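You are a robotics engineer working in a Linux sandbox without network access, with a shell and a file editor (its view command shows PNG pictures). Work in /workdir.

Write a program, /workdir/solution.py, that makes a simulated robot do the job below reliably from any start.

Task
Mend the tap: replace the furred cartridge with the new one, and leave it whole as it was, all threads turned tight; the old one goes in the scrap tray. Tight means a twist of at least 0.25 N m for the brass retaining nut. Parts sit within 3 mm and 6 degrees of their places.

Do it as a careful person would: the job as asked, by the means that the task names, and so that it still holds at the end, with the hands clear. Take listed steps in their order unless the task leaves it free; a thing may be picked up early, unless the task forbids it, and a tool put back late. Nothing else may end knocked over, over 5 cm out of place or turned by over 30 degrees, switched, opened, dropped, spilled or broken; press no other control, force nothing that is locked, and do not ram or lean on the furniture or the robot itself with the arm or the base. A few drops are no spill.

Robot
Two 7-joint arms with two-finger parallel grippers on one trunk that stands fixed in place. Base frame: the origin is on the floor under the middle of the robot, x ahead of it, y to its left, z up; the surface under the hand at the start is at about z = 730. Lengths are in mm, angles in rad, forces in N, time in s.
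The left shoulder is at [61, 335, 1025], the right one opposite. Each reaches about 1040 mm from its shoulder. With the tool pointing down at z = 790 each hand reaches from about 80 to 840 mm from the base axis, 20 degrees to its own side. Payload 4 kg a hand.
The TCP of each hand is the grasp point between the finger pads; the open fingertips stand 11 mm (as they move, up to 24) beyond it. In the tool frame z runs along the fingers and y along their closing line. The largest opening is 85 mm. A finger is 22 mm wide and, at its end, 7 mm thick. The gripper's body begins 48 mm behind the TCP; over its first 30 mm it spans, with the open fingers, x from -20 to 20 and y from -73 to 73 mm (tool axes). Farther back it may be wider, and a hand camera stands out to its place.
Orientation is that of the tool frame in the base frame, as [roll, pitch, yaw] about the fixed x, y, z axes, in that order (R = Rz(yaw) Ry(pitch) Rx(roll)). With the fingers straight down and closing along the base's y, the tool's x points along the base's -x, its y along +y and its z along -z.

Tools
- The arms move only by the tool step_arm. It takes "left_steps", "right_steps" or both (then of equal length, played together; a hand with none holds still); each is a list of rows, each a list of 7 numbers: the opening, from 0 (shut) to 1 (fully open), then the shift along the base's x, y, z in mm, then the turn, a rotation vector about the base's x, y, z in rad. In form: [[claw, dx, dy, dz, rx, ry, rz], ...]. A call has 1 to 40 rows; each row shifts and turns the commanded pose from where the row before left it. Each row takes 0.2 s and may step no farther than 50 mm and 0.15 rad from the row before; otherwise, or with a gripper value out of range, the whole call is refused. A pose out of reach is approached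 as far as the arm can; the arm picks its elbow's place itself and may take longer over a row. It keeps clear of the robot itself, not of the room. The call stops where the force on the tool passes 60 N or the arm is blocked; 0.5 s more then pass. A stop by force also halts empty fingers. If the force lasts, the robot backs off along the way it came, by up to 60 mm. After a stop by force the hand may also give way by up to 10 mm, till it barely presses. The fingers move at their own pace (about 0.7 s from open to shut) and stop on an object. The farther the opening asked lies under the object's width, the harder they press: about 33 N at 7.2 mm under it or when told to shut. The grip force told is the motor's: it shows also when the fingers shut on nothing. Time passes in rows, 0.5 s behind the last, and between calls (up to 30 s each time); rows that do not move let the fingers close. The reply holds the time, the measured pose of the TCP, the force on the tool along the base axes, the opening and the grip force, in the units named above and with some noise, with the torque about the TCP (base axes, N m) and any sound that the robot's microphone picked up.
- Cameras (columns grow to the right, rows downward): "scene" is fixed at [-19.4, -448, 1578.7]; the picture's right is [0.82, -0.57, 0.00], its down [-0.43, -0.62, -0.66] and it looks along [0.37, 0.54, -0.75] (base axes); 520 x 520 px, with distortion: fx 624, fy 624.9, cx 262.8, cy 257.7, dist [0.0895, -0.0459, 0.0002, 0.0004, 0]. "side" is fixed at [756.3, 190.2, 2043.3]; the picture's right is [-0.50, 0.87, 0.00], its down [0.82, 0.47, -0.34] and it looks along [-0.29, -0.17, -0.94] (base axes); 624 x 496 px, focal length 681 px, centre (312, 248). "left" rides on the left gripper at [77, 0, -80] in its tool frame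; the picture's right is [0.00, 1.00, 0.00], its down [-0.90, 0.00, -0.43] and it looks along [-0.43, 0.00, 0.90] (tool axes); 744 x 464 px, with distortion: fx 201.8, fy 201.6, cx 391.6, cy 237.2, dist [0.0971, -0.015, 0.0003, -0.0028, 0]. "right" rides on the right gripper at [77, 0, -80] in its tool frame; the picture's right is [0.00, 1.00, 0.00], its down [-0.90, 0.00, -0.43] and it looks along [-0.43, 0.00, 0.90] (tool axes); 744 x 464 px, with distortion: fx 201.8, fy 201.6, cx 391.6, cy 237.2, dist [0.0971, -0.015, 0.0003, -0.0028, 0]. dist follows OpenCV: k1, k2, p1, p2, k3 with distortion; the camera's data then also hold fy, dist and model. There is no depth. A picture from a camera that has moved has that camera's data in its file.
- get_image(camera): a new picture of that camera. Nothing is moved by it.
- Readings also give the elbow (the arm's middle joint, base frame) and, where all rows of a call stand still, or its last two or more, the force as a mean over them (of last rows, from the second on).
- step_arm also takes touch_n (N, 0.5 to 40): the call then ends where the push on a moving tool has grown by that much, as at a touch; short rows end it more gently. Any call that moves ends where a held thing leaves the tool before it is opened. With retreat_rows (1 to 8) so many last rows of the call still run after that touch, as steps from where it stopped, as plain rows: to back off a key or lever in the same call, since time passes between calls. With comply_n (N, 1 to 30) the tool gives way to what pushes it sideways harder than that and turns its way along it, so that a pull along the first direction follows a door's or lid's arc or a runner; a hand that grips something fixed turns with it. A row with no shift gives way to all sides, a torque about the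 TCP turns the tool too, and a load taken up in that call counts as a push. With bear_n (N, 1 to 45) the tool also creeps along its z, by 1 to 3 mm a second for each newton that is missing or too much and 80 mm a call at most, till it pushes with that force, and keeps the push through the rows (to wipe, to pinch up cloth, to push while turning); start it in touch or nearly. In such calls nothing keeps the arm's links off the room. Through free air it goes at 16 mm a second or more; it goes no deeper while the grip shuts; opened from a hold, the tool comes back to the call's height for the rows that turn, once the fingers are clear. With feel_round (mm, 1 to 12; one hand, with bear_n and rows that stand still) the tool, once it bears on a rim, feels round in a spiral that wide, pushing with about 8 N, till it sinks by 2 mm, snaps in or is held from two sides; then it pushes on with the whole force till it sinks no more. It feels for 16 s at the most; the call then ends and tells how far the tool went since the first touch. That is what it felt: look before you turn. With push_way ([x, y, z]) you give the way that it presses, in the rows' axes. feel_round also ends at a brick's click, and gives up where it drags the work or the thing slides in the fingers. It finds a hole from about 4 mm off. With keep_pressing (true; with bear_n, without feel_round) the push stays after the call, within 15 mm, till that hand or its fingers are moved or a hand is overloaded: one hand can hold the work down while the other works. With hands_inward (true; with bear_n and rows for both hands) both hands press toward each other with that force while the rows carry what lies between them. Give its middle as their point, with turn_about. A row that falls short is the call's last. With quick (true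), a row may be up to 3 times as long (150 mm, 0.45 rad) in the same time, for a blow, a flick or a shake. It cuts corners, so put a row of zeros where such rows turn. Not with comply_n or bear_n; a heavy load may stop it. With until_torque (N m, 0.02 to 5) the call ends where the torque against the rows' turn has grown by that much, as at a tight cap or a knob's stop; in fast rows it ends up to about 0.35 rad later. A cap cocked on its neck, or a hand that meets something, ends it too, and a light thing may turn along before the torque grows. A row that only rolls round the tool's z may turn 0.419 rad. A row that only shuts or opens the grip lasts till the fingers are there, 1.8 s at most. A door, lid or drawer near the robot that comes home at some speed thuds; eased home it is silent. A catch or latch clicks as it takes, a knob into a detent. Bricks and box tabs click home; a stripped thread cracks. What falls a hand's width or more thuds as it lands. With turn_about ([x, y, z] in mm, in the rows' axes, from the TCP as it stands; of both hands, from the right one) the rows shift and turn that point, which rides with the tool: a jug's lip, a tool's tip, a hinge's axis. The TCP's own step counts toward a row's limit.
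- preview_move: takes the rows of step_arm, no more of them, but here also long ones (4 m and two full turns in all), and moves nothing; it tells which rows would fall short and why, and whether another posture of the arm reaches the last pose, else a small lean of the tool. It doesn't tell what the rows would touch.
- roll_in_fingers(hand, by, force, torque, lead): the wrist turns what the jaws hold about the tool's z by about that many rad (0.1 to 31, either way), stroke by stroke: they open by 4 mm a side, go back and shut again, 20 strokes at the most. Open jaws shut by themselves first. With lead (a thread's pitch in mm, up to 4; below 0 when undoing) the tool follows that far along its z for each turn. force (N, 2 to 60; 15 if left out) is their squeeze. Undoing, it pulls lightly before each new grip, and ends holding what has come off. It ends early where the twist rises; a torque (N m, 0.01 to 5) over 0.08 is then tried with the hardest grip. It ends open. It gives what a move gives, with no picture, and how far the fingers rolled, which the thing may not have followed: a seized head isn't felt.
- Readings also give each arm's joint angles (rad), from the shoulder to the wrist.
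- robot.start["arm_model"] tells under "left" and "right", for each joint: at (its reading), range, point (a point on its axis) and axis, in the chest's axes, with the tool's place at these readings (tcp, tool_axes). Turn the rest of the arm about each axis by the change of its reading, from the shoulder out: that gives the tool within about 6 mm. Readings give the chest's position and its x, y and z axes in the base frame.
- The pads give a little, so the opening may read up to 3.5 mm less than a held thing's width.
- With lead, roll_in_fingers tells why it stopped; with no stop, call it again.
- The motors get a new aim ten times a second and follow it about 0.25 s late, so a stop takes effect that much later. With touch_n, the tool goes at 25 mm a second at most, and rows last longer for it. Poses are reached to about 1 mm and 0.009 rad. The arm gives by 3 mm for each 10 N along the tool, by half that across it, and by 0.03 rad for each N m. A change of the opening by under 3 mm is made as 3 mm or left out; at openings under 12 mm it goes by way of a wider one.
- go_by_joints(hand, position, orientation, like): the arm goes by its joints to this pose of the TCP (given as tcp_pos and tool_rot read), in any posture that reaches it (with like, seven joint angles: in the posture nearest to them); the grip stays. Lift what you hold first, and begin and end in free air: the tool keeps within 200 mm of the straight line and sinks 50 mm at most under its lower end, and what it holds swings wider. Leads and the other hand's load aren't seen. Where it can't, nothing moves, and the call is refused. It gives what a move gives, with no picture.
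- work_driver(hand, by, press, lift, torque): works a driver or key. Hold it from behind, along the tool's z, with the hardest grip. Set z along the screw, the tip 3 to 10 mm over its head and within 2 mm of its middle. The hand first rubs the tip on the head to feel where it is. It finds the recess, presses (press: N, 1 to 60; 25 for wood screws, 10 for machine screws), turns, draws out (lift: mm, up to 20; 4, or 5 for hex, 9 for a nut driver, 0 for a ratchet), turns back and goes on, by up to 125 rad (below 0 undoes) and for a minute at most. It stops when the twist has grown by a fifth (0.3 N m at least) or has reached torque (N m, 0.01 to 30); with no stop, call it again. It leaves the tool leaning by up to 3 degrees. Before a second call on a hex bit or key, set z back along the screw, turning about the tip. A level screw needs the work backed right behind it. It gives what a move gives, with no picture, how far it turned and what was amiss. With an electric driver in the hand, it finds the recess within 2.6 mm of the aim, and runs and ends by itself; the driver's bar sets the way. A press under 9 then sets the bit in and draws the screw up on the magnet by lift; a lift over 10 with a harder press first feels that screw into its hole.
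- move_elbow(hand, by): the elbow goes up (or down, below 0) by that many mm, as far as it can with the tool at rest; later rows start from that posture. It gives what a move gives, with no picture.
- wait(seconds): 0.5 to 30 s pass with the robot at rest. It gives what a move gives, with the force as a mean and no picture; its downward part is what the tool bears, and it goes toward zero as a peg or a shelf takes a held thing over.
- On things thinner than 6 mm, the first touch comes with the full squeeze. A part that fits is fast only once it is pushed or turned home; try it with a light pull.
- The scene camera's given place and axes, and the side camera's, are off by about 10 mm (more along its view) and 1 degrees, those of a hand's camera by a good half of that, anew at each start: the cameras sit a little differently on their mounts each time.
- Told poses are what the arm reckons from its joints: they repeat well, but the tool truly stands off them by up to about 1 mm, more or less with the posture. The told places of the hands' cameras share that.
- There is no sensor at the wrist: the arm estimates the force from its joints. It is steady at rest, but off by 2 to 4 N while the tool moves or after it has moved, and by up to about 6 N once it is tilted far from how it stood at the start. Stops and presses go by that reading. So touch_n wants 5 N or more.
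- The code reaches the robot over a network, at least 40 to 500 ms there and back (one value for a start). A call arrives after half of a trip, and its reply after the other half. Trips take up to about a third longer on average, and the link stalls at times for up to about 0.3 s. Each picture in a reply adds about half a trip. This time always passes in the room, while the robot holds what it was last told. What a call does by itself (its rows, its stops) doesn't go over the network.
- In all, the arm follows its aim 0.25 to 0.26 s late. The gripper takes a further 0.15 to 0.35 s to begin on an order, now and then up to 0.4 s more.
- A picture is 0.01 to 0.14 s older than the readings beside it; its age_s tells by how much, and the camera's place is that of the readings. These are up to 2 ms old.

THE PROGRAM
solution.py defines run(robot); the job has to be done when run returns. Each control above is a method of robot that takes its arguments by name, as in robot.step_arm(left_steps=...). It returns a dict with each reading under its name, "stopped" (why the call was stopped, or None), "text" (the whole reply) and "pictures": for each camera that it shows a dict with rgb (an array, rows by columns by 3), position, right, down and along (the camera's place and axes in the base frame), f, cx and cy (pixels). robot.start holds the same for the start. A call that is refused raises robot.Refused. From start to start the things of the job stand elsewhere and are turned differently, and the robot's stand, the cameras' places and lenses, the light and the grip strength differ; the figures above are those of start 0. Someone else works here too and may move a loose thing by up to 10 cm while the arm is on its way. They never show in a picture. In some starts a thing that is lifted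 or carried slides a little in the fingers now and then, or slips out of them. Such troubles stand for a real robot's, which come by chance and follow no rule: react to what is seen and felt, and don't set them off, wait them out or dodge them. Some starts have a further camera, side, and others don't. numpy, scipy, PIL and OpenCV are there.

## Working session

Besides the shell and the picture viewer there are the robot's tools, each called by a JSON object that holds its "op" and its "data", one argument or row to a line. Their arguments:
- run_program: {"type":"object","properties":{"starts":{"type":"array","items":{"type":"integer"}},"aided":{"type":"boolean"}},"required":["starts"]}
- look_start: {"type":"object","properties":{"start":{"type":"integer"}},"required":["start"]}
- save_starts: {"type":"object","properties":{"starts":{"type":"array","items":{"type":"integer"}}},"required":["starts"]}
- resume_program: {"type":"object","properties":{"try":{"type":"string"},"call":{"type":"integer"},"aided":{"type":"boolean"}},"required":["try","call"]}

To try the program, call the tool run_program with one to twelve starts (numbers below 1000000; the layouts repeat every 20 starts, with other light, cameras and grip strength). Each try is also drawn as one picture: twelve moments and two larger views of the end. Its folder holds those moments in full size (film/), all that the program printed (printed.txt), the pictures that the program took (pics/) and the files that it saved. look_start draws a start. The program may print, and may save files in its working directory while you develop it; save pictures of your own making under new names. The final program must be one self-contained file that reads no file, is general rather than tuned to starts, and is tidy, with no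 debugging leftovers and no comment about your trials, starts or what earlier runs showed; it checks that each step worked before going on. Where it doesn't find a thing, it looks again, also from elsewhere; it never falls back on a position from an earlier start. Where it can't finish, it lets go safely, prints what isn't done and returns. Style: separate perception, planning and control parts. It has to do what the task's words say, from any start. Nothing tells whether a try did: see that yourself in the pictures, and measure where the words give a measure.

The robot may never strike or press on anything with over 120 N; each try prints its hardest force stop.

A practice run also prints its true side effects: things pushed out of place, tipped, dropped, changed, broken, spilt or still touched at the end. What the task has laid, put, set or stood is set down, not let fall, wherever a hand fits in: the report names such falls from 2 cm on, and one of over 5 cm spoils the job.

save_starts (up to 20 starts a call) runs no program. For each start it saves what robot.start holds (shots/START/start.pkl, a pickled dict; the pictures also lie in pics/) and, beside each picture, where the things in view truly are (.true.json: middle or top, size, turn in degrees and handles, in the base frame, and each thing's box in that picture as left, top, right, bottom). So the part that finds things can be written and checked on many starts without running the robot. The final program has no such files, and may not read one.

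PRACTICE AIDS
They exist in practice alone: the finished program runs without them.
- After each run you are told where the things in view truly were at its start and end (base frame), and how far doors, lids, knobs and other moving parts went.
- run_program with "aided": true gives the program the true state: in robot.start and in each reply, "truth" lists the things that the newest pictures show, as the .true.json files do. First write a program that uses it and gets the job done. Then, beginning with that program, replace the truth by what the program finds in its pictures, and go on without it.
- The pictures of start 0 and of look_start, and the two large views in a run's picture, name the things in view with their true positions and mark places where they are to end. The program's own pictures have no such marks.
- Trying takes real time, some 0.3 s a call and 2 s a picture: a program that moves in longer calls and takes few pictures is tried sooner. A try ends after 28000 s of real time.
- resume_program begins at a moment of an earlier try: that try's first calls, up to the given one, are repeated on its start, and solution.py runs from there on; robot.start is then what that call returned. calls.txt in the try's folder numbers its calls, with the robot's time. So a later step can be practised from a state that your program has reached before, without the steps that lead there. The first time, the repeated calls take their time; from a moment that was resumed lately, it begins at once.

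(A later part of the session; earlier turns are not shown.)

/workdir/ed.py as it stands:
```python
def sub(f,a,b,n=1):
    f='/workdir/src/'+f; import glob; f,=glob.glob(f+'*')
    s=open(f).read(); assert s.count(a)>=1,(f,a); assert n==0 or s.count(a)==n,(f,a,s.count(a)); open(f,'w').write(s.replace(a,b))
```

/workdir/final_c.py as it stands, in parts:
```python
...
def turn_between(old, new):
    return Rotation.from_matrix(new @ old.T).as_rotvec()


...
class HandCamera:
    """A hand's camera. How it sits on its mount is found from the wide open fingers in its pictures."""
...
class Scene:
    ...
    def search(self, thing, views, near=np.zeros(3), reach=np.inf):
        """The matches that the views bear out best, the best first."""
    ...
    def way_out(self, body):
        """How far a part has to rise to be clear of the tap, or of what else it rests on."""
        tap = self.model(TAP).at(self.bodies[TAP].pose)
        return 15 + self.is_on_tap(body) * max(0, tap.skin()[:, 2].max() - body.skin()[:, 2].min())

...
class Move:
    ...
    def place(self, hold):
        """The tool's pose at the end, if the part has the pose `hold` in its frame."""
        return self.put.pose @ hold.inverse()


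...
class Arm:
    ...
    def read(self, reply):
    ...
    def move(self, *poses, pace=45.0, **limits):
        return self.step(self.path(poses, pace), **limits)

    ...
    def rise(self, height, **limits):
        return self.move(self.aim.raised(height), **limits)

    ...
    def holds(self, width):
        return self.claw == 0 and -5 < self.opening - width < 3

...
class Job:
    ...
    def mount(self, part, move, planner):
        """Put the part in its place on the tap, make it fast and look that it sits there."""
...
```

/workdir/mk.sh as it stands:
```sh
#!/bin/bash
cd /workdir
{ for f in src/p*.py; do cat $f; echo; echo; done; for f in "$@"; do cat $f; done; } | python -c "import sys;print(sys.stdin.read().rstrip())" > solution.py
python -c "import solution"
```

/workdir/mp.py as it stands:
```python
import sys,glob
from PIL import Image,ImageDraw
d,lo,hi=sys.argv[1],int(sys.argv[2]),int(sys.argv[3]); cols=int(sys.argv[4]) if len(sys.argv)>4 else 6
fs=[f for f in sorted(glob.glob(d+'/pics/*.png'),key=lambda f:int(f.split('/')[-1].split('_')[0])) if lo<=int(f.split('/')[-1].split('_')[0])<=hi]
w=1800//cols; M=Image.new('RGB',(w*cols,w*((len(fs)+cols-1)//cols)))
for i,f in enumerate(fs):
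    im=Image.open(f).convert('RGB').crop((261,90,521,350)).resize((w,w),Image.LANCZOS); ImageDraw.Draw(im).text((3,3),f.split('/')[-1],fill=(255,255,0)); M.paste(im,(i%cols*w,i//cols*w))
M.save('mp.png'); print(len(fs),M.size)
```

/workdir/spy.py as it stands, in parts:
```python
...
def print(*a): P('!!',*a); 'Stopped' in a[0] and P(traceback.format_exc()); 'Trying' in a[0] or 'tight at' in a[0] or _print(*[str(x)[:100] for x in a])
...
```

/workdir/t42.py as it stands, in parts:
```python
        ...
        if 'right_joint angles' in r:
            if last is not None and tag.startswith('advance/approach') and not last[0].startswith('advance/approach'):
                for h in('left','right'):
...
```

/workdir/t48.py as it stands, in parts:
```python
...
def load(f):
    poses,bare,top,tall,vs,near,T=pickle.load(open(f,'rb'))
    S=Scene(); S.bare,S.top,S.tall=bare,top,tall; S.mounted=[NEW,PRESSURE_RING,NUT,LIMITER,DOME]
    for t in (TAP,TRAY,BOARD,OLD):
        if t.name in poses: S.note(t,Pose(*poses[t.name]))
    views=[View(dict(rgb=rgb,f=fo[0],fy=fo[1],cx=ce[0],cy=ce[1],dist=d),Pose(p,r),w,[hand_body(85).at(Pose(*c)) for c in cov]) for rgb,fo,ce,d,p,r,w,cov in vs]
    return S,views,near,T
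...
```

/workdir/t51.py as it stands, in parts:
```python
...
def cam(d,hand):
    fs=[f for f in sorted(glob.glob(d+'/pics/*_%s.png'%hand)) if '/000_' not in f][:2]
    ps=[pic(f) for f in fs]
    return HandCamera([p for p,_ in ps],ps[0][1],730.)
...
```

```bash
cd /workdir && sed -n '378,399p;742,800p' runs/060_start1224/out.txt | cut -c1-175 | sed 's/advance\///; s/the force on the tool changed.*/TOUCH/'
```

```text
  #325 t652 take r [478.7, 21.8, 755.4] F [-1.3, 1.2, -0.2] Tz -0.03 op 50.0   
  #326 pic48 take/look/picture
* gripped retaining nut True m0.58(e0.58 w0.53 c0.69 s1.00) err [ 0.1 -1.3 -0.8] tilt 0/0 moved [ 0.7 -0.1  0. ]
  #327 t654 take r [478.2, 22.9, 770.7] F [-0.7, 0.3, -1.2] Tz -0.11 op 50.0   
  #328 t658 mount/insert/travel r [596.8, -71.2, 926.8] F [-0.1, 1.2, -1.0] Tz 0.02 op 50.0   
  #329 pic49 mount/insert/look/picture
* held retaining nut m0.57(e0.57 w0.47 c0.88 s1.00) -> m0.75(e0.75 w0.71 c0.90 s1.00) moved [-1.9 -0.  -2.4] 0.9deg err [-0.8 -1.2 -2.8] tilt 1/0
* follow tap True m0.37(e0.37 w0.37 c0.65 s2.36) err [-0.9 -1.3 -0.5] tilt 0/0 0s
  #330 t660 mount/insert r [632.9, -71.8, 924.1] F [-0.8, 1.7, -1.3] Tz 0.06 op 50.0   
  #331 t661 mount/insert r [633.2, -71.1, 923.3] F [-0.6, 1.7, -1.6] Tz 0.09 op 50.0   
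  #332 t662 mount/insert r [632.2, -70.8, 913.7] F [-1.4, 1.2, -1.0] Tz 0.1 op 50.0   
  #333 t663 mount/insert r [632.3, -70.9, 913.7] F [-1.3, 1.1, -1.0] Tz 0.08 op 50.0   
  #334 t665 mount/insert r [633.0, -71.5, 914.4] F [-1.4, 1.3, -1.2] Tz 0.04 op 50.0   
  #335 t667 mount/insert r [632.7, -71.5, 901.1] F [-0.1, 1.6, -1.6] Tz -0.01 op 50.0   
  #336 t668 mount/insert r [632.7, -71.0, 888.2] F [0.4, 0.9, -0.5] Tz -0.06 op 50.0   
  #337 t670 mount/insert r [632.5, -71.1, 875.3] F [-1.0, 0.3, -0.5] Tz -0.05 op 50.0   
  #338 t672 mount/insert r [632.5, -71.4, 861.0] F [-0.6, 0.5, -0.6] Tz -0.03 op 50.0   
  #339 t674 mount/insert r [631.9, -71.7, 855.4] F [-0.8, 0.1, 0.4] Tz 0.08 op 50.0 ): TOUCH
  #340 t675 mount/insert r [631.9, -71.7, 855.4] F [-0.5, 0.2, 0.5] Tz 0.1 op 50.0 ): TOUCH
  #341 t676 mount/insert r [634.4, -70.8, 865.0] F [-1.4, 0.7, 7.0] Tz 0.06 op 50.0 ): TOUCH
!! Trying again: the right hand did not arrive (stopped in row 3 (right hand): TOUCH
  #342 t678 let_go r [634.9, -70.5, 865.0] F [-2.7, -0.1, 7.1] Tz 0.03 op 50.0   
  #643 t1262 mount/insert r [631.4, -71.4, 854.2] F [-1.5, -0.1, 1.9] Tz -0.14 op 58.0 ): TOUCH
  #644 t1266 mount/insert r [631.6, -69.6, 929.2] F [0.0, 1.7, -0.2] Tz -0.04 op 58.0   
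  #645 t1268 mount/insert/travel r [596.5, -70.8, 934.5] F [-1.0, 1.6, 0.7] Tz 0.05 op 58.0   
  #646 pic78 mount/insert/look/picture
* held dome cover m0.67(e0.68 w0.62 c0.39 s1.00) -> m0.67(e0.68 w0.62 c0.39 s1.00) moved [0. 0. 0.] 0.0deg err [-1.  -1.7 -2.7] tilt 0/1
* follow tap True m0.38(e0.38 w0.40 c0.64 s2.30) err [-1.2 -1.2 -0.5] tilt 0/0 0s
  #647 t1270 mount/insert r [629.0, -70.9, 929.3] F [0.2, 1.6, 0.3] Tz 0.09 op 58.0   
  #648 t1272 mount/insert r [628.7, -70.9, 919.2] F [0.9, 2.1, 0.9] Tz 0.04 op 58.0   
  #649 t1273 mount/insert r [629.2, -71.0, 906.9] F [-0.7, 1.7, 1.6] Tz -0.09 op 58.0   
  #650 t1274 mount/insert r [629.2, -71.1, 907.2] F [-0.8, 1.8, 1.7] Tz -0.08 op 58.0   
  #651 t1276 mount/insert r [629.4, -70.9, 896.2] F [-0.7, 1.6, 0.7] Tz -0.01 op 58.0   
  #652 t1277 mount/insert r [628.0, -70.9, 896.4] F [-0.2, 1.3, 0.4] Tz -0.04 op 58.0   
  #653 t1278 mount/insert r [629.3, -71.3, 896.6] F [0.0, 1.4, 0.2] Tz -0.08 op 58.0   
  #654 t1280 mount/insert r [628.6, -71.3, 884.8] F [-1.0, 1.0, 0.9] Tz -0.02 op 58.0   
  #655 t1281 mount/insert r [629.9, -71.6, 873.3] F [2.8, 0.7, 1.0] Tz 0.07 op 58.0   
  #656 t1282 mount/insert r [629.9, -71.4, 873.3] F [2.8, 0.2, 0.8] Tz -0.01 op 58.0   
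  #657 t1283 mount/insert r [629.9, -71.6, 873.3] F [5.1, 1.2, -0.2] Tz 0.02 op 58.0   
  #658 t1285 mount/insert r [629.8, -71.7, 865.8] F [2.4, 1.0, -0.4] Tz 0.04 op 58.0 ): TOUCH
  #659 t1286 mount/insert r [629.7, -71.7, 864.6] F [6.4, 1.5, 1.9] Tz 0.0 op 58.0   
  #660 t1288 mount/insert r [629.8, -71.7, 864.5] F [7.5, 1.3, 1.8] Tz -0.01 op 58.0   
  #661 t1289 mount/insert r [629.7, -71.7, 864.4] F [7.7, 1.3, 1.5] Tz 0.01 op 58.0   
  #662 t1290 mount/insert r [629.8, -71.4, 853.8] F [6.9, 0.0, 6.0] Tz 0.13 op 58.0   
  #663 t1294 mount/insert r [622.7, -69.9, 923.3] F [0.3, 2.4, -0.2] Tz 0.06 op 58.0   
!! Trying again: the right hand did not arrive (None)
  #664 t1296 let_go r [622.7, -70.0, 922.8] F [0.2, 2.3, -0.3] Tz 0.07 op 58.0   
  #665 t1299 let_go r [491.9, -194.8, 803.0] F [0.2, 1.7, 0.6] Tz 0.02 op 58.0   
  #666 t1303 let_go r [492.2, -194.9, 761.5] F [-0.6, 2.0, 2.2] Tz -0.14 op 58.0 d): TOUCH
  #667 t1305 let_go r [492.2, -194.9, 761.5] F [-0.5, 2.0, 1.8] Tz -0.14 op 73.6   
  #669 t1306 let_go r [491.9, -194.9, 816.5] F [-0.1, 2.6, 1.0] Tz -0.04 op 73.6   
  #670 t1311 let_go/send_home r [479.8, -335.3, 1080.0] F [0.6, 1.9, 0.9] Tz 0.07 op 73.6   
  #671 t1312 let_go/send_home r [479.8, -335.3, 1080.0] F [0.6, 1.9, 0.9] Tz 0.06 op 73.6   
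  #672 t1316 find/look_at/travel r [491.8, -194.7, 979.3] F [-0.4, 0.5, 0.5] Tz -0.17 op 85.2   
  #673 pic79 find/look_at/look/picture
* search dome cover ['m0.55(e0.55 w0.54 c0.41 s1.00) [ 492. -195.  753.]'] err [-1.5 -0.5  0. ] tilt 0/0 15s
  #674 t1335 find/look_at/travel r [492.8, -228.7, 864.0] F [-1.0, 1.5, 0.7] Tz 0.0 op 85.2   
  #675 pic80 find/look_at/look/picture
  #676 t1338 find/look_at/travel r [493.1, -158.6, 864.1] F [0.0, 2.0, 0.7] Tz 0.08 op 85.2   
  #677 pic81 find/look_at/look/picture
* search dome cover ['m0.62(e0.62 w0.53 c0.40 s1.00) [ 493. -194.  753.]'] err [-0.9  0.2  0. ] tilt 0/0 6s
* examine dome cover True m0.69(e0.69 w0.59 c0.42 s1.00) err [-0.9  0.2  0. ] tilt 0/0
* plan dome cover right [ 493. -194.  761.] [ 0.  0. -0.] -> [631. -71. 822.] 0 True   0.3s
  #679 t1352 approach/travel r [493.2, -193.2, 815.2] F [0.1, 0.4, 1.0] Tz 0.12 op 78.4   
  #680 pic82 approach/look/picture
* follow dome cover True m0.57(e0.68 w0.62 c0.34 s1.00) err [-1.  -0.4  0. ] tilt 0/0 0s
* plan dome cover right [ 493. -194.  761.] [ 0.  0. -0.] -> [631. -71. 822.] 0 True   0.2s
  #682 t1354 take r [493.1, -194.8, 811.4] F [0.5, 0.5, 0.7] Tz 0.02 op 78.4   
  #683 t1357 take r [492.7, -194.7, 768.7] F [1.0, 1.0, 0.6] Tz 0.09 op 78.4   
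  #684 t1358 take r [492.4, -194.2, 760.8] F [0.3, 1.0, 0.1] Tz 0.05 op 78.4   
  #685 t1360 take r [492.7, -194.4, 760.9] F [-0.2, 1.1, 0.1] Tz 0.03 op 58.0   
  #686 pic83 take/look/picture
* gripped dome cover True m0.50(e0.62 w0.59 c0.33 s1.00) err [-1.3 -1.3 -1. ] tilt 0/0 moved [-0.3  0.1  0. ]
  #687 t1363 take r [492.3, -194.6, 775.9] F [0.0, 1.5, -0.3] Tz -0.06 op 58.0   
  #688 t1367 mount/insert/travel r [597.2, -71.1, 932.0] F [0.1, 0.6, 0.4] Tz 0.07 op 58.0   
  #689 pic84 mount/insert/look/picture
* held dome cover m0.59(e0.61 w0.53 c0.39 s1.00) -> m0.69(e0.71 w0.63 c0.39 s1.00) moved [-1.2 -0.  -1.6] 0.0deg err [ 0.  -1.  -2.5] tilt 0/0
* follow tap True m0.38(e0.38 w0.41 c0.63 s2.29) err [-0.6 -1.2 -0.5] tilt 0/0 0s
  #690 t1369 mount/insert r [632.2, -71.4, 928.4] F [-1.0, 1.4, 0.8] Tz 0.14 op 58.0   
  #691 t1370 mount/insert r [632.8, -71.5, 928.4] F [-0.9, 1.4, 0.9] Tz 0.15 op 58.0   
  #692 t1372 mount/insert r [633.2, -71.6, 918.4] F [-0.3, 1.5, 0.7] Tz 0.06 op 58.0   
```

```bash
cd /workdir && sed -n '128,204p' runs/060_start1224/out.txt | cut -c1-150 | sed 's/advance\///; s/the force on the tool changed.*/TOUCH/' | grep -v regrip; python - <<'E'
from t51 import *
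for d in('runs/059_start1224','runs/060_start1224'):
    C=cam(d,'right'); print(np.round(C.mount.pos,1),np.round(np.degrees(turn_between(HandCamera.NOMINAL.rot,C.mount.rot)),2))
E
```

```text
  #109 t233 take r [631.8, -71.0, 900.7] F [0.6, 0.5, -0.5] Tz -0.08 op 70.0   
  #110 t236 take r [631.7, -71.3, 859.2] F [-0.2, 0.4, -0.4] Tz 0.05 op 70.0   
  #111 t237 take r [631.3, -72.0, 851.6] F [0.0, 0.3, -0.4] Tz -0.01 op 70.0   
  #112 t238 take r [631.9, -71.2, 852.0] F [0.4, 0.5, -0.6] Tz -0.08 op 70.0   
  #113 t240 take r [631.8, -72.0, 852.1] F [-0.6, -0.8, 3.3] Tz -0.34 op 50.0   
  #114 pic19 take/look/picture
* gripped retaining nut True m0.52(e0.52 w0.53 c0.85 s0.75) err [ 1.1 -2.   0.2] tilt 0/0 moved [ 0.6 -0.8  0. ]
  #115 t242 take/unscrew r [631.8, -72.0, 852.1] F [3.0, 1.3, -6.1] Tz -0.14 op 50.0   
  #116 t243 take/unscrew r [631.8, -72.0, 852.1] F [-0.8, -0.6, -0.4] Tz -0.22 op 50.0   
  #120 t253 take/unscrew r [632.8, -72.6, 854.3] F [-0.2, -1.9, 2.0] Tz -0.07 op 49.6   
  #121 t254 take/unscrew r [632.9, -72.6, 854.3] F [3.0, -0.8, -1.9] Tz -0.08 op 49.6   
  #122 t255 take/unscrew r [632.8, -72.6, 854.3] F [2.8, -0.8, 1.7] Tz -0.08 op 49.6   
  #127 t269 take/unscrew r [632.3, -72.2, 855.1] F [0.4, 0.0, 2.2] Tz 0.06 op 50.0   
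  #128 t270 take/unscrew r [632.3, -72.2, 855.0] F [3.4, -0.4, -1.4] Tz 0.11 op 50.0   
  #129 t271 take/unscrew r [632.3, -72.2, 855.0] F [1.5, -2.0, 1.6] Tz 0.17 op 50.0   
  #134 t284 take/unscrew r [632.0, -71.8, 856.8] F [0.2, -0.7, 2.8] Tz 0.01 op 49.2   
  #135 t285 take/unscrew r [632.0, -71.8, 856.8] F [2.4, -0.1, -2.8] Tz 0.06 op 49.2   
  #136 t286 take/unscrew r [632.0, -71.8, 856.8] F [1.5, -1.2, 2.9] Tz 0.08 op 49.2   
  #140 t299 take/unscrew r [631.8, -71.7, 857.4] F [-3.8, -1.5, 0.2] Tz 0.01 op 49.6   
  #141 t300 take/unscrew r [631.8, -71.7, 857.4] F [-2.0, -0.9, -4.6] Tz 0.1 op 49.6   
  #142 t301 take/unscrew r [631.8, -71.7, 857.4] F [-2.8, -1.4, -1.7] Tz 0.07 op 49.6   
  #147 t315 take/unscrew r [632.2, -71.0, 858.6] F [-3.7, -0.9, 1.4] Tz 0.1 op 50.0   
  #148 t316 take/unscrew r [632.2, -71.3, 860.6] F [-0.8, 0.8, -1.3] Tz 0.09 op 50.0   
  #149 t317 take/unscrew r [631.6, -71.2, 858.6] F [-0.7, 0.8, 2.2] Tz 0.04 op 50.0   
  #153 t329 take/unscrew r [631.9, -71.6, 858.9] F [-1.3, 1.0, 0.9] Tz 0.05 op 49.6   
  #154 t330 take/unscrew r [631.7, -71.8, 861.3] F [-0.5, 0.5, -1.8] Tz 0.1 op 49.6   
  #155 t331 take/unscrew r [631.8, -71.5, 858.6] F [0.1, 0.3, 0.6] Tz 0.23 op 49.6   
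  #161 t346 take/unscrew r [632.5, -71.8, 860.9] F [0.8, -1.5, 2.4] Tz 0.02 op 49.2   
  #162 t347 take/unscrew r [631.3, -71.3, 862.4] F [1.0, -0.2, -1.2] Tz 0.01 op 49.2   
  #163 t348 take/unscrew r [632.1, -71.5, 860.9] F [1.2, -2.1, 2.9] Tz 0.11 op 49.2   
  #169 t364 take/unscrew r [631.7, -71.6, 861.9] F [1.5, -0.2, 1.4] Tz -0.08 op 50.0   
  #170 t365 take/unscrew r [630.3, -71.3, 864.0] F [0.8, -0.3, -1.3] Tz -0.08 op 50.0   
  #171 t366 take/unscrew r [631.8, -71.5, 861.8] F [1.1, -0.2, 0.2] Tz -0.06 op 50.0   
  #175 t378 take/unscrew r [632.3, -71.7, 863.7] F [-0.3, -0.6, 1.5] Tz 0.08 op 49.6   
  #176 t379 take/unscrew r [631.5, -71.4, 864.9] F [1.0, -1.3, -1.3] Tz 0.07 op 49.6   
  #177 t380 take/unscrew r [631.8, -71.5, 863.8] F [1.5, -0.8, 1.5] Tz 0.07 op 49.6   
  #182 t394 take/unscrew r [631.9, -71.9, 864.3] F [2.0, 1.6, 0.0] Tz -0.01 op 49.6   
!! Trying again: the nut does not come off
  #183 t396 let_go r [630.8, -71.4, 863.1] F [1.4, 1.7, -1.4] Tz 0.01 op 64.8   
[ 81.8   2.5 -83.3] [0.1  0.   0.29]
[ 81.9   2.2 -83.2] [ 0.03 -0.11  0.19]
```

```bash
cd /workdir && for s in 1232 1234; do ls runs/059_start$s/pics | grep png | sed 's/.png//;s/_right/R/;s/_left/L/' | tr '\n' ' '; echo; done; grep -h '^\* held' runs/060_start1232/out.txt | cut -c1-170;  python mp.py runs/059_start1232 255 375 6
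```

```text
000L 000R 000_scene 000_side 006R 008R 012L 014L 021R 033L 040L 055L 061L 067R 079L 086L 098L 103L 107L 113L 117L 122L 126L 132L 174L 180L 183L 189L 193L 198L 204R 211R 214R 220R 225L 233L 236L 244L 252L 261L 269L 278L 288L 295L 312L 314L 317L 320L 326L 329L 342L 345L 352L 356L 368L 371L 377L 381L 442L 445L 451L 454L 472L 475L 481L 484L 508L 511L 518L 521L 546L 550R 
000L 000R 000_scene 000_side 006R 008R 012L 014L 020R 031L 038L 057R 060R 062R 066R 074R 077R 079R 083R 091R 095R 100R 106R 115L 123L 135L 140L 146R 152R 156R 161R 164R 172R 217R 222R 225R 231R 235R 240R 243R 250R 254R 259R 264L 270L 274L 291L 297R 303R 306R 321R 324R 332R 335R 398R 403L 412L 415L 429L 434R 441R 444R 469R 475L 481L 484L 504L 509R 
* held lever m0.42(e0.49 w0.33 c0.70 s0.73) -> m0.42(e0.49 w0.33 c0.70 s0.73) moved [0.  0.  0.6] 0.0deg err [ 0.9 -1.1  1.1] tilt 0/1
* held dome cover m0.57(e0.57 w0.56 c0.58 s1.00) -> m0.57(e0.57 w0.56 c0.58 s1.00) moved [ 0.   0.  -0.5] 0.0deg err [-0.8  0.2 -1.4] tilt 0/0
* held limiter ring m0.39(e0.45 w0.30 c0.73 s1.00) -> m0.39(e0.45 w0.30 c0.73 s1.00) moved [0.  0.  0.9] 0.0deg err [ 0.6 -0.1  1.4] tilt 0/0
* held retaining nut m0.50(e0.50 w0.42 c0.68 s1.00) -> m0.68(e0.68 w0.62 c0.69 s1.00) moved [-2.  -0.  -0.6] 0.0deg err [-1.7 -0.5 -0.6] tilt 0/1
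* held pressure ring m0.47(e0.50 w0.36 c0.71 s0.93) -> m0.47(e0.50 w0.36 c0.71 s0.93) moved [ 0.   0.  -1.4] 0.0deg err [-1.   0.5 -0.9] tilt 0/0
* held furred cartridge m0.53(e0.53 w0.55 c0.60 s0.82) -> m0.53(e0.53 w0.55 c0.60 s0.82) moved [0.  0.  0.2] 0.0deg err [ 0.2 -0.1 -0.2] tilt 0/0
* held new cartridge m0.39(e0.39 w0.41 c0.70 s0.87) -> m0.39(e0.39 w0.41 c0.70 s0.87) moved [0.  0.  0.2] 0.0deg err [-0.3 -0.3 -0.5] tilt 0/0
* held pressure ring m0.42(e0.47 w0.33 c0.86 s0.98) -> m0.42(e0.47 w0.33 c0.86 s0.98) moved [0.  0.  0.4] 0.0deg err [-0.6 -1.   0.6] tilt 0/0
* held retaining nut m0.63(e0.63 w0.59 c0.90 s0.99) -> m0.63(e0.63 w0.59 c0.90 s0.99) moved [ 0.   0.  -0.1] 0.0deg err [-1.1 -0.2 -0.6] tilt 0/0
* held limiter ring m0.42(e0.42 w0.33 c0.81 s1.00) -> m0.42(e0.42 w0.33 c0.81 s1.00) moved [0.  0.  0.4] 0.0deg err [-0.2 -0.1  0.4] tilt 0/0
* held dome cover m0.52(e0.60 w0.55 c0.35 s1.00) -> m0.52(e0.60 w0.55 c0.35 s1.00) moved [0. 0. 0.] 0.0deg err [-1.3  0.2 -0.5] tilt 0/0
* held lever m0.52(e0.52 w0.46 c0.66 s0.91) -> m0.52(e0.52 w0.46 c0.66 s0.91) moved [0.  0.  0.2] 0.0deg err [ 0.1 -0.2  0.2] tilt 0/1
17 (1800, 900)
```

View /workdir/mp.png

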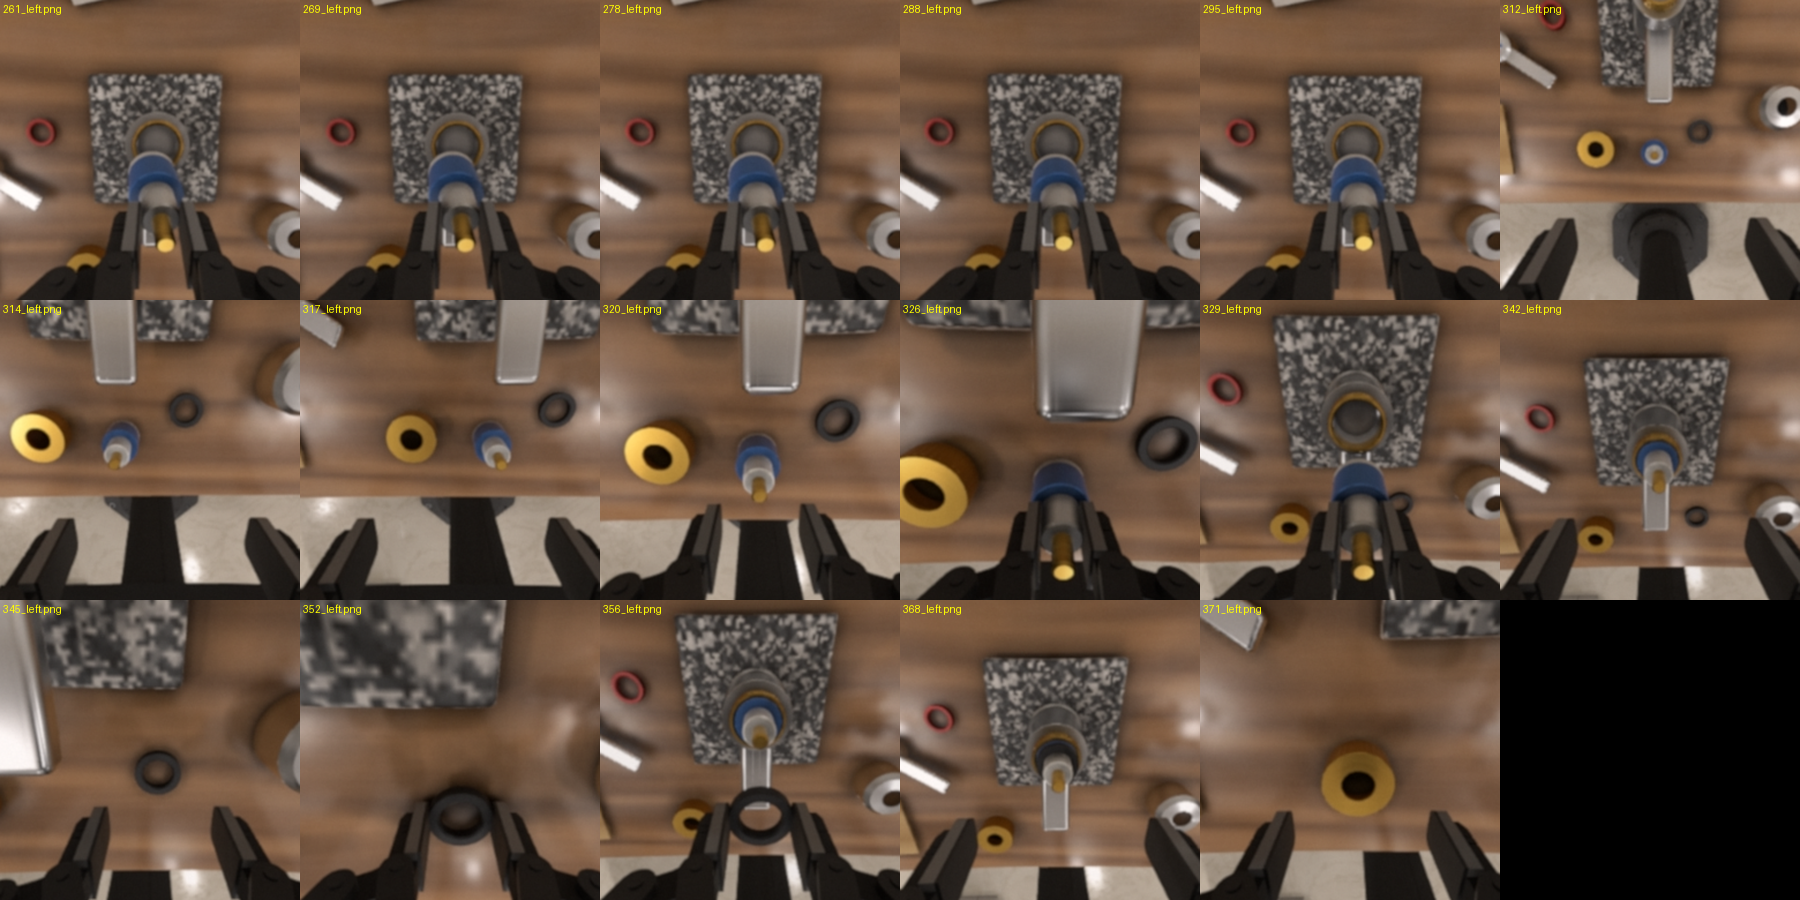

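```bash
cd /workdir && python - <<'E'
import glob,re
for f in sorted(glob.glob('runs/049*/out.txt'))+sorted(glob.glob('runs/060*/out.txt')):
    L=open(f).read().split('\n'); tz=lambda l:float(re.search(r'Tz (\S+)',l).group(1))
    i=[k for k,l in enumerate(L) if 'screw/tighten' in l and 'Tz' in l]
    before=[l for l in L[:i[0]] if 'mount/screw r' in l or 'mount/screw l' in l][-1]
    print(f[5:18],'stroke end %.2f |'%tz(before),' '.join('%.2f'%tz(L[k]) for k in i if 'regrip' not in L[k]),'| slack %.2f'%tz([L[k] for k in i if 'regrip' in L[k]][-2]))
print()
for f in sorted(glob.glob('runs/049*/out.txt'))+sorted(glob.glob('runs/060*/out.txt')):
    L=[l for l in open(f).read().split('\n') if re.search(r'take/unscrew [rl] ',l)]
    z=[float(re.search(r', (\S+)\] F',l).group(1)) for l in L]; F=[float(re.search(r', (\S+)\] Tz',l).group(1)) for l in L]
    o=0 if '049' in f else 2
    print(f[5:18],' '.join('%.1f/%.0f'%(z[k+1]-z[k],F[k]-F[k+1]) for k in range(o,len(z)-1,3)))
E
```

```text
049_start167/ stroke end -0.27 | 0.00 -0.10 0.37 -0.19 | slack -0.10
049_start168/ stroke end -0.84 | 0.24 -0.27 | slack -0.22
049_start169/ stroke end -0.34 | 0.26 -0.22 0.39 -0.11 | slack -0.08
049_start170/ stroke end 0.36 | 0.58 0.16 0.51 0.56 0.65 0.41 0.40 0.64 0.60 0.92 0.28 | slack 0.34
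049_start171/ stroke end -0.12 | -0.27 0.13 0.27 0.18 0.40 0.07 0.40 0.55 0.02 | slack 0.03
049_start172/ stroke end -0.56 | 0.31 0.43 0.70 -0.01 | slack 0.00
049_start173/ stroke end -0.23 | 0.44 0.32 0.30 0.46 0.87 0.02 | slack 0.19
049_start174/ stroke end -0.10 | 0.15 -0.08 -0.16 -0.08 0.07 0.43 -0.04 | slack -0.15
049_start178/ stroke end -0.11 | 0.73 0.04 | slack 0.13
049_start179/ stroke end -0.05 | 0.39 0.40 0.02 0.24 0.36 0.37 0.23 0.37 0.53 0.78 0.15 | slack 0.20
049_start180/ stroke end -0.28 | 0.31 0.15 0.11 0.20 0.47 0.74 0.05 | slack 0.06
049_start181/ stroke end -0.83 | 0.78 0.06 | slack -0.21
060_start1224 stroke end -0.21 | 0.01 -0.08 0.18 0.30 0.38 0.43 0.38 0.13 0.20 0.54 -0.01 | slack 0.07
060_start1232 stroke end -0.55 | 0.49 0.08 | slack 0.00
060_start1234 stroke end -0.31 | 0.52 0.86 0.14 | slack 0.10

049_start167/ 0.0/10 0.0/10 0.0/8 0.0/8 3.5/-0
049_start168/ 0.0/6 0.0/6 0.1/8 0.0/9 4.3/3
049_start169/ 0.1/8 0.0/10 0.0/7 0.1/8 3.1/-1
049_start170/ 0.0/5 0.1/7 0.1/7 0.0/7 3.2/1
049_start171/ 0.0/8 0.1/9 0.1/9 0.0/6 4.1/3
049_start172/ 0.0/5 0.1/7 0.0/5 0.1/8 2.8/4
049_start173/ 0.0/9 0.0/6 0.0/9 0.0/7 4.2/3
049_start174/ 0.1/8 0.0/8 0.0/6 0.0/9 3.4/0
049_start178/ 0.0/6 -0.2/4 0.0/6 0.0/6 4.4/-0
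049_start179/ 0.0/9 0.0/9 0.0/6 0.0/7 2.3/2 3.4/0
049_start180/ 0.0/6 0.0/6 0.0/7 0.0/8 3.8/0
049_start181/ 0.0/5 0.0/11 0.0/8 0.0/5 4.2/2
060_start1224 0.0/4 -0.1/4 0.0/6 0.0/5 2.0/3 2.4/3 1.5/4 2.1/3 1.2/3 -4.5/1
060_start1232 0.0/7 0.0/4 0.0/5 0.0/5 4.1/1
060_start1234 0.1/5 0.1/10 0.0/9 0.0/10 3.3/1
```

```bash
cd /workdir && python - <<'E'
from ed import sub
sub('p8','''            arm.rise(4)
            if arm.pose.pos[2] - height > 2.5 and support - arm.support < 5:
                return
            arm.rise(-4)
''','''            arm.rise(5)
            if arm.pose.pos[2] - height > 1.2 and support - arm.support < 7:
                return
            arm.rise(-5)
''')
sub('p8','''        arm = move.arm
        entry = self.scene.way_out(move.put)
''','''        arm, as_gripped = move.arm, self.load
        entry = self.scene.way_out(move.put)
''')
sub('p8','''            if abs(arm.pose.pos[2] - place.pos[2] - part.proud) < 2.5 and arm.holds(move.width):
                return
''','''            low, high = sorted(move.place(load.pose).pos[2] + part.proud for load in (as_gripped, self.load))
            if low - 2.5 < arm.pose.pos[2] < high + 2.5 and arm.holds(move.width):
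                return
''')
E
./mk.sh && awk 'length>120' solution.py; diff final_c.py solution.py; grep -l crack runs/*/out.txt | head
```

```text
1483,1484c1483,1484
<             arm.rise(4)
<             if arm.pose.pos[2] - height > 2.5 and support - arm.support < 5:
---
>             arm.rise(5)
>             if arm.pose.pos[2] - height > 1.2 and support - arm.support < 7:
1486c1486
<             arm.rise(-4)
---
>             arm.rise(-5)
1553c1553
<         arm = move.arm
---
>         arm, as_gripped = move.arm, self.load
1571c1571,1572
<             if abs(arm.pose.pos[2] - place.pos[2] - part.proud) < 2.5 and arm.holds(move.width):
---
>             low, high = sorted(move.place(load.pose).pos[2] + part.proud for load in (as_gripped, self.load))
>             if low - 2.5 < arm.pose.pos[2] < high + 2.5 and arm.holds(move.width):
```

{"op": "run_program", "data": {
  "starts": [1224]
}}

```text
start 1224: the program ran to its end; ended at 821 s after 442 calls; force stops 0; side effects: none; picture: runs/061_start1224/film.png
truly, at the start (base frame, mm): new cartridge middle [465.0, 298.0, 769.0], turned 154.0 degrees; chrome dome cover middle [631.0, -70.0, 845.0], turned -90.0 degrees; chrome tap lever middle [600.0, -70.0, 881.0], turned -90.0 degrees; scrap tray top [513.0, -376.0, 734.0], turned -56.0 degrees; spares board middle [543.0, 157.0, 734.0], turned -80.0 degrees; mixer tap body middle [615.0, -70.0, 783.0], turned -90.0 degrees; scrap tray middle [513.0, -376.0, 744.0], turned -56.0 degrees
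truly, at the end (base frame, mm): new cartridge middle [632.0, -70.0, 841.0], turned 154.0 degrees; black pressure ring middle [632.0, -70.0, 843.0], turned -89.0 degrees; red limiter ring middle [631.0, -69.0, 855.0], turned -91.0 degrees; brass retaining nut middle [631.0, -70.0, 838.0], turned -115.0 degrees; chrome dome cover middle [631.0, -70.0, 845.0], turned -88.0 degrees; chrome tap lever middle [600.0, -70.0, 881.0], turned -91.0 degrees; furred cartridge middle [514.0, -375.0, 773.0], turned -90.0 degrees; scrap tray top [513.0, -376.0, 734.0], turned -56.0 degrees; scrap tray middle [513.0, -376.0, 744.0], turned -56.0 degrees; spares board middle [543.0, 157.0, 734.0], turned -80.0 degrees; mixer tap body middle [616.0, -70.0, 783.0], turned -90.0 degrees
The nut is tight at 0.48 N m.
The tap is mended.
```

```bash
cd /workdir && cp solution.py final_d.py && md5sum solution.py
```

```text
f7c03f4a9fae513cea0fef5075a5121a  solution.py
```

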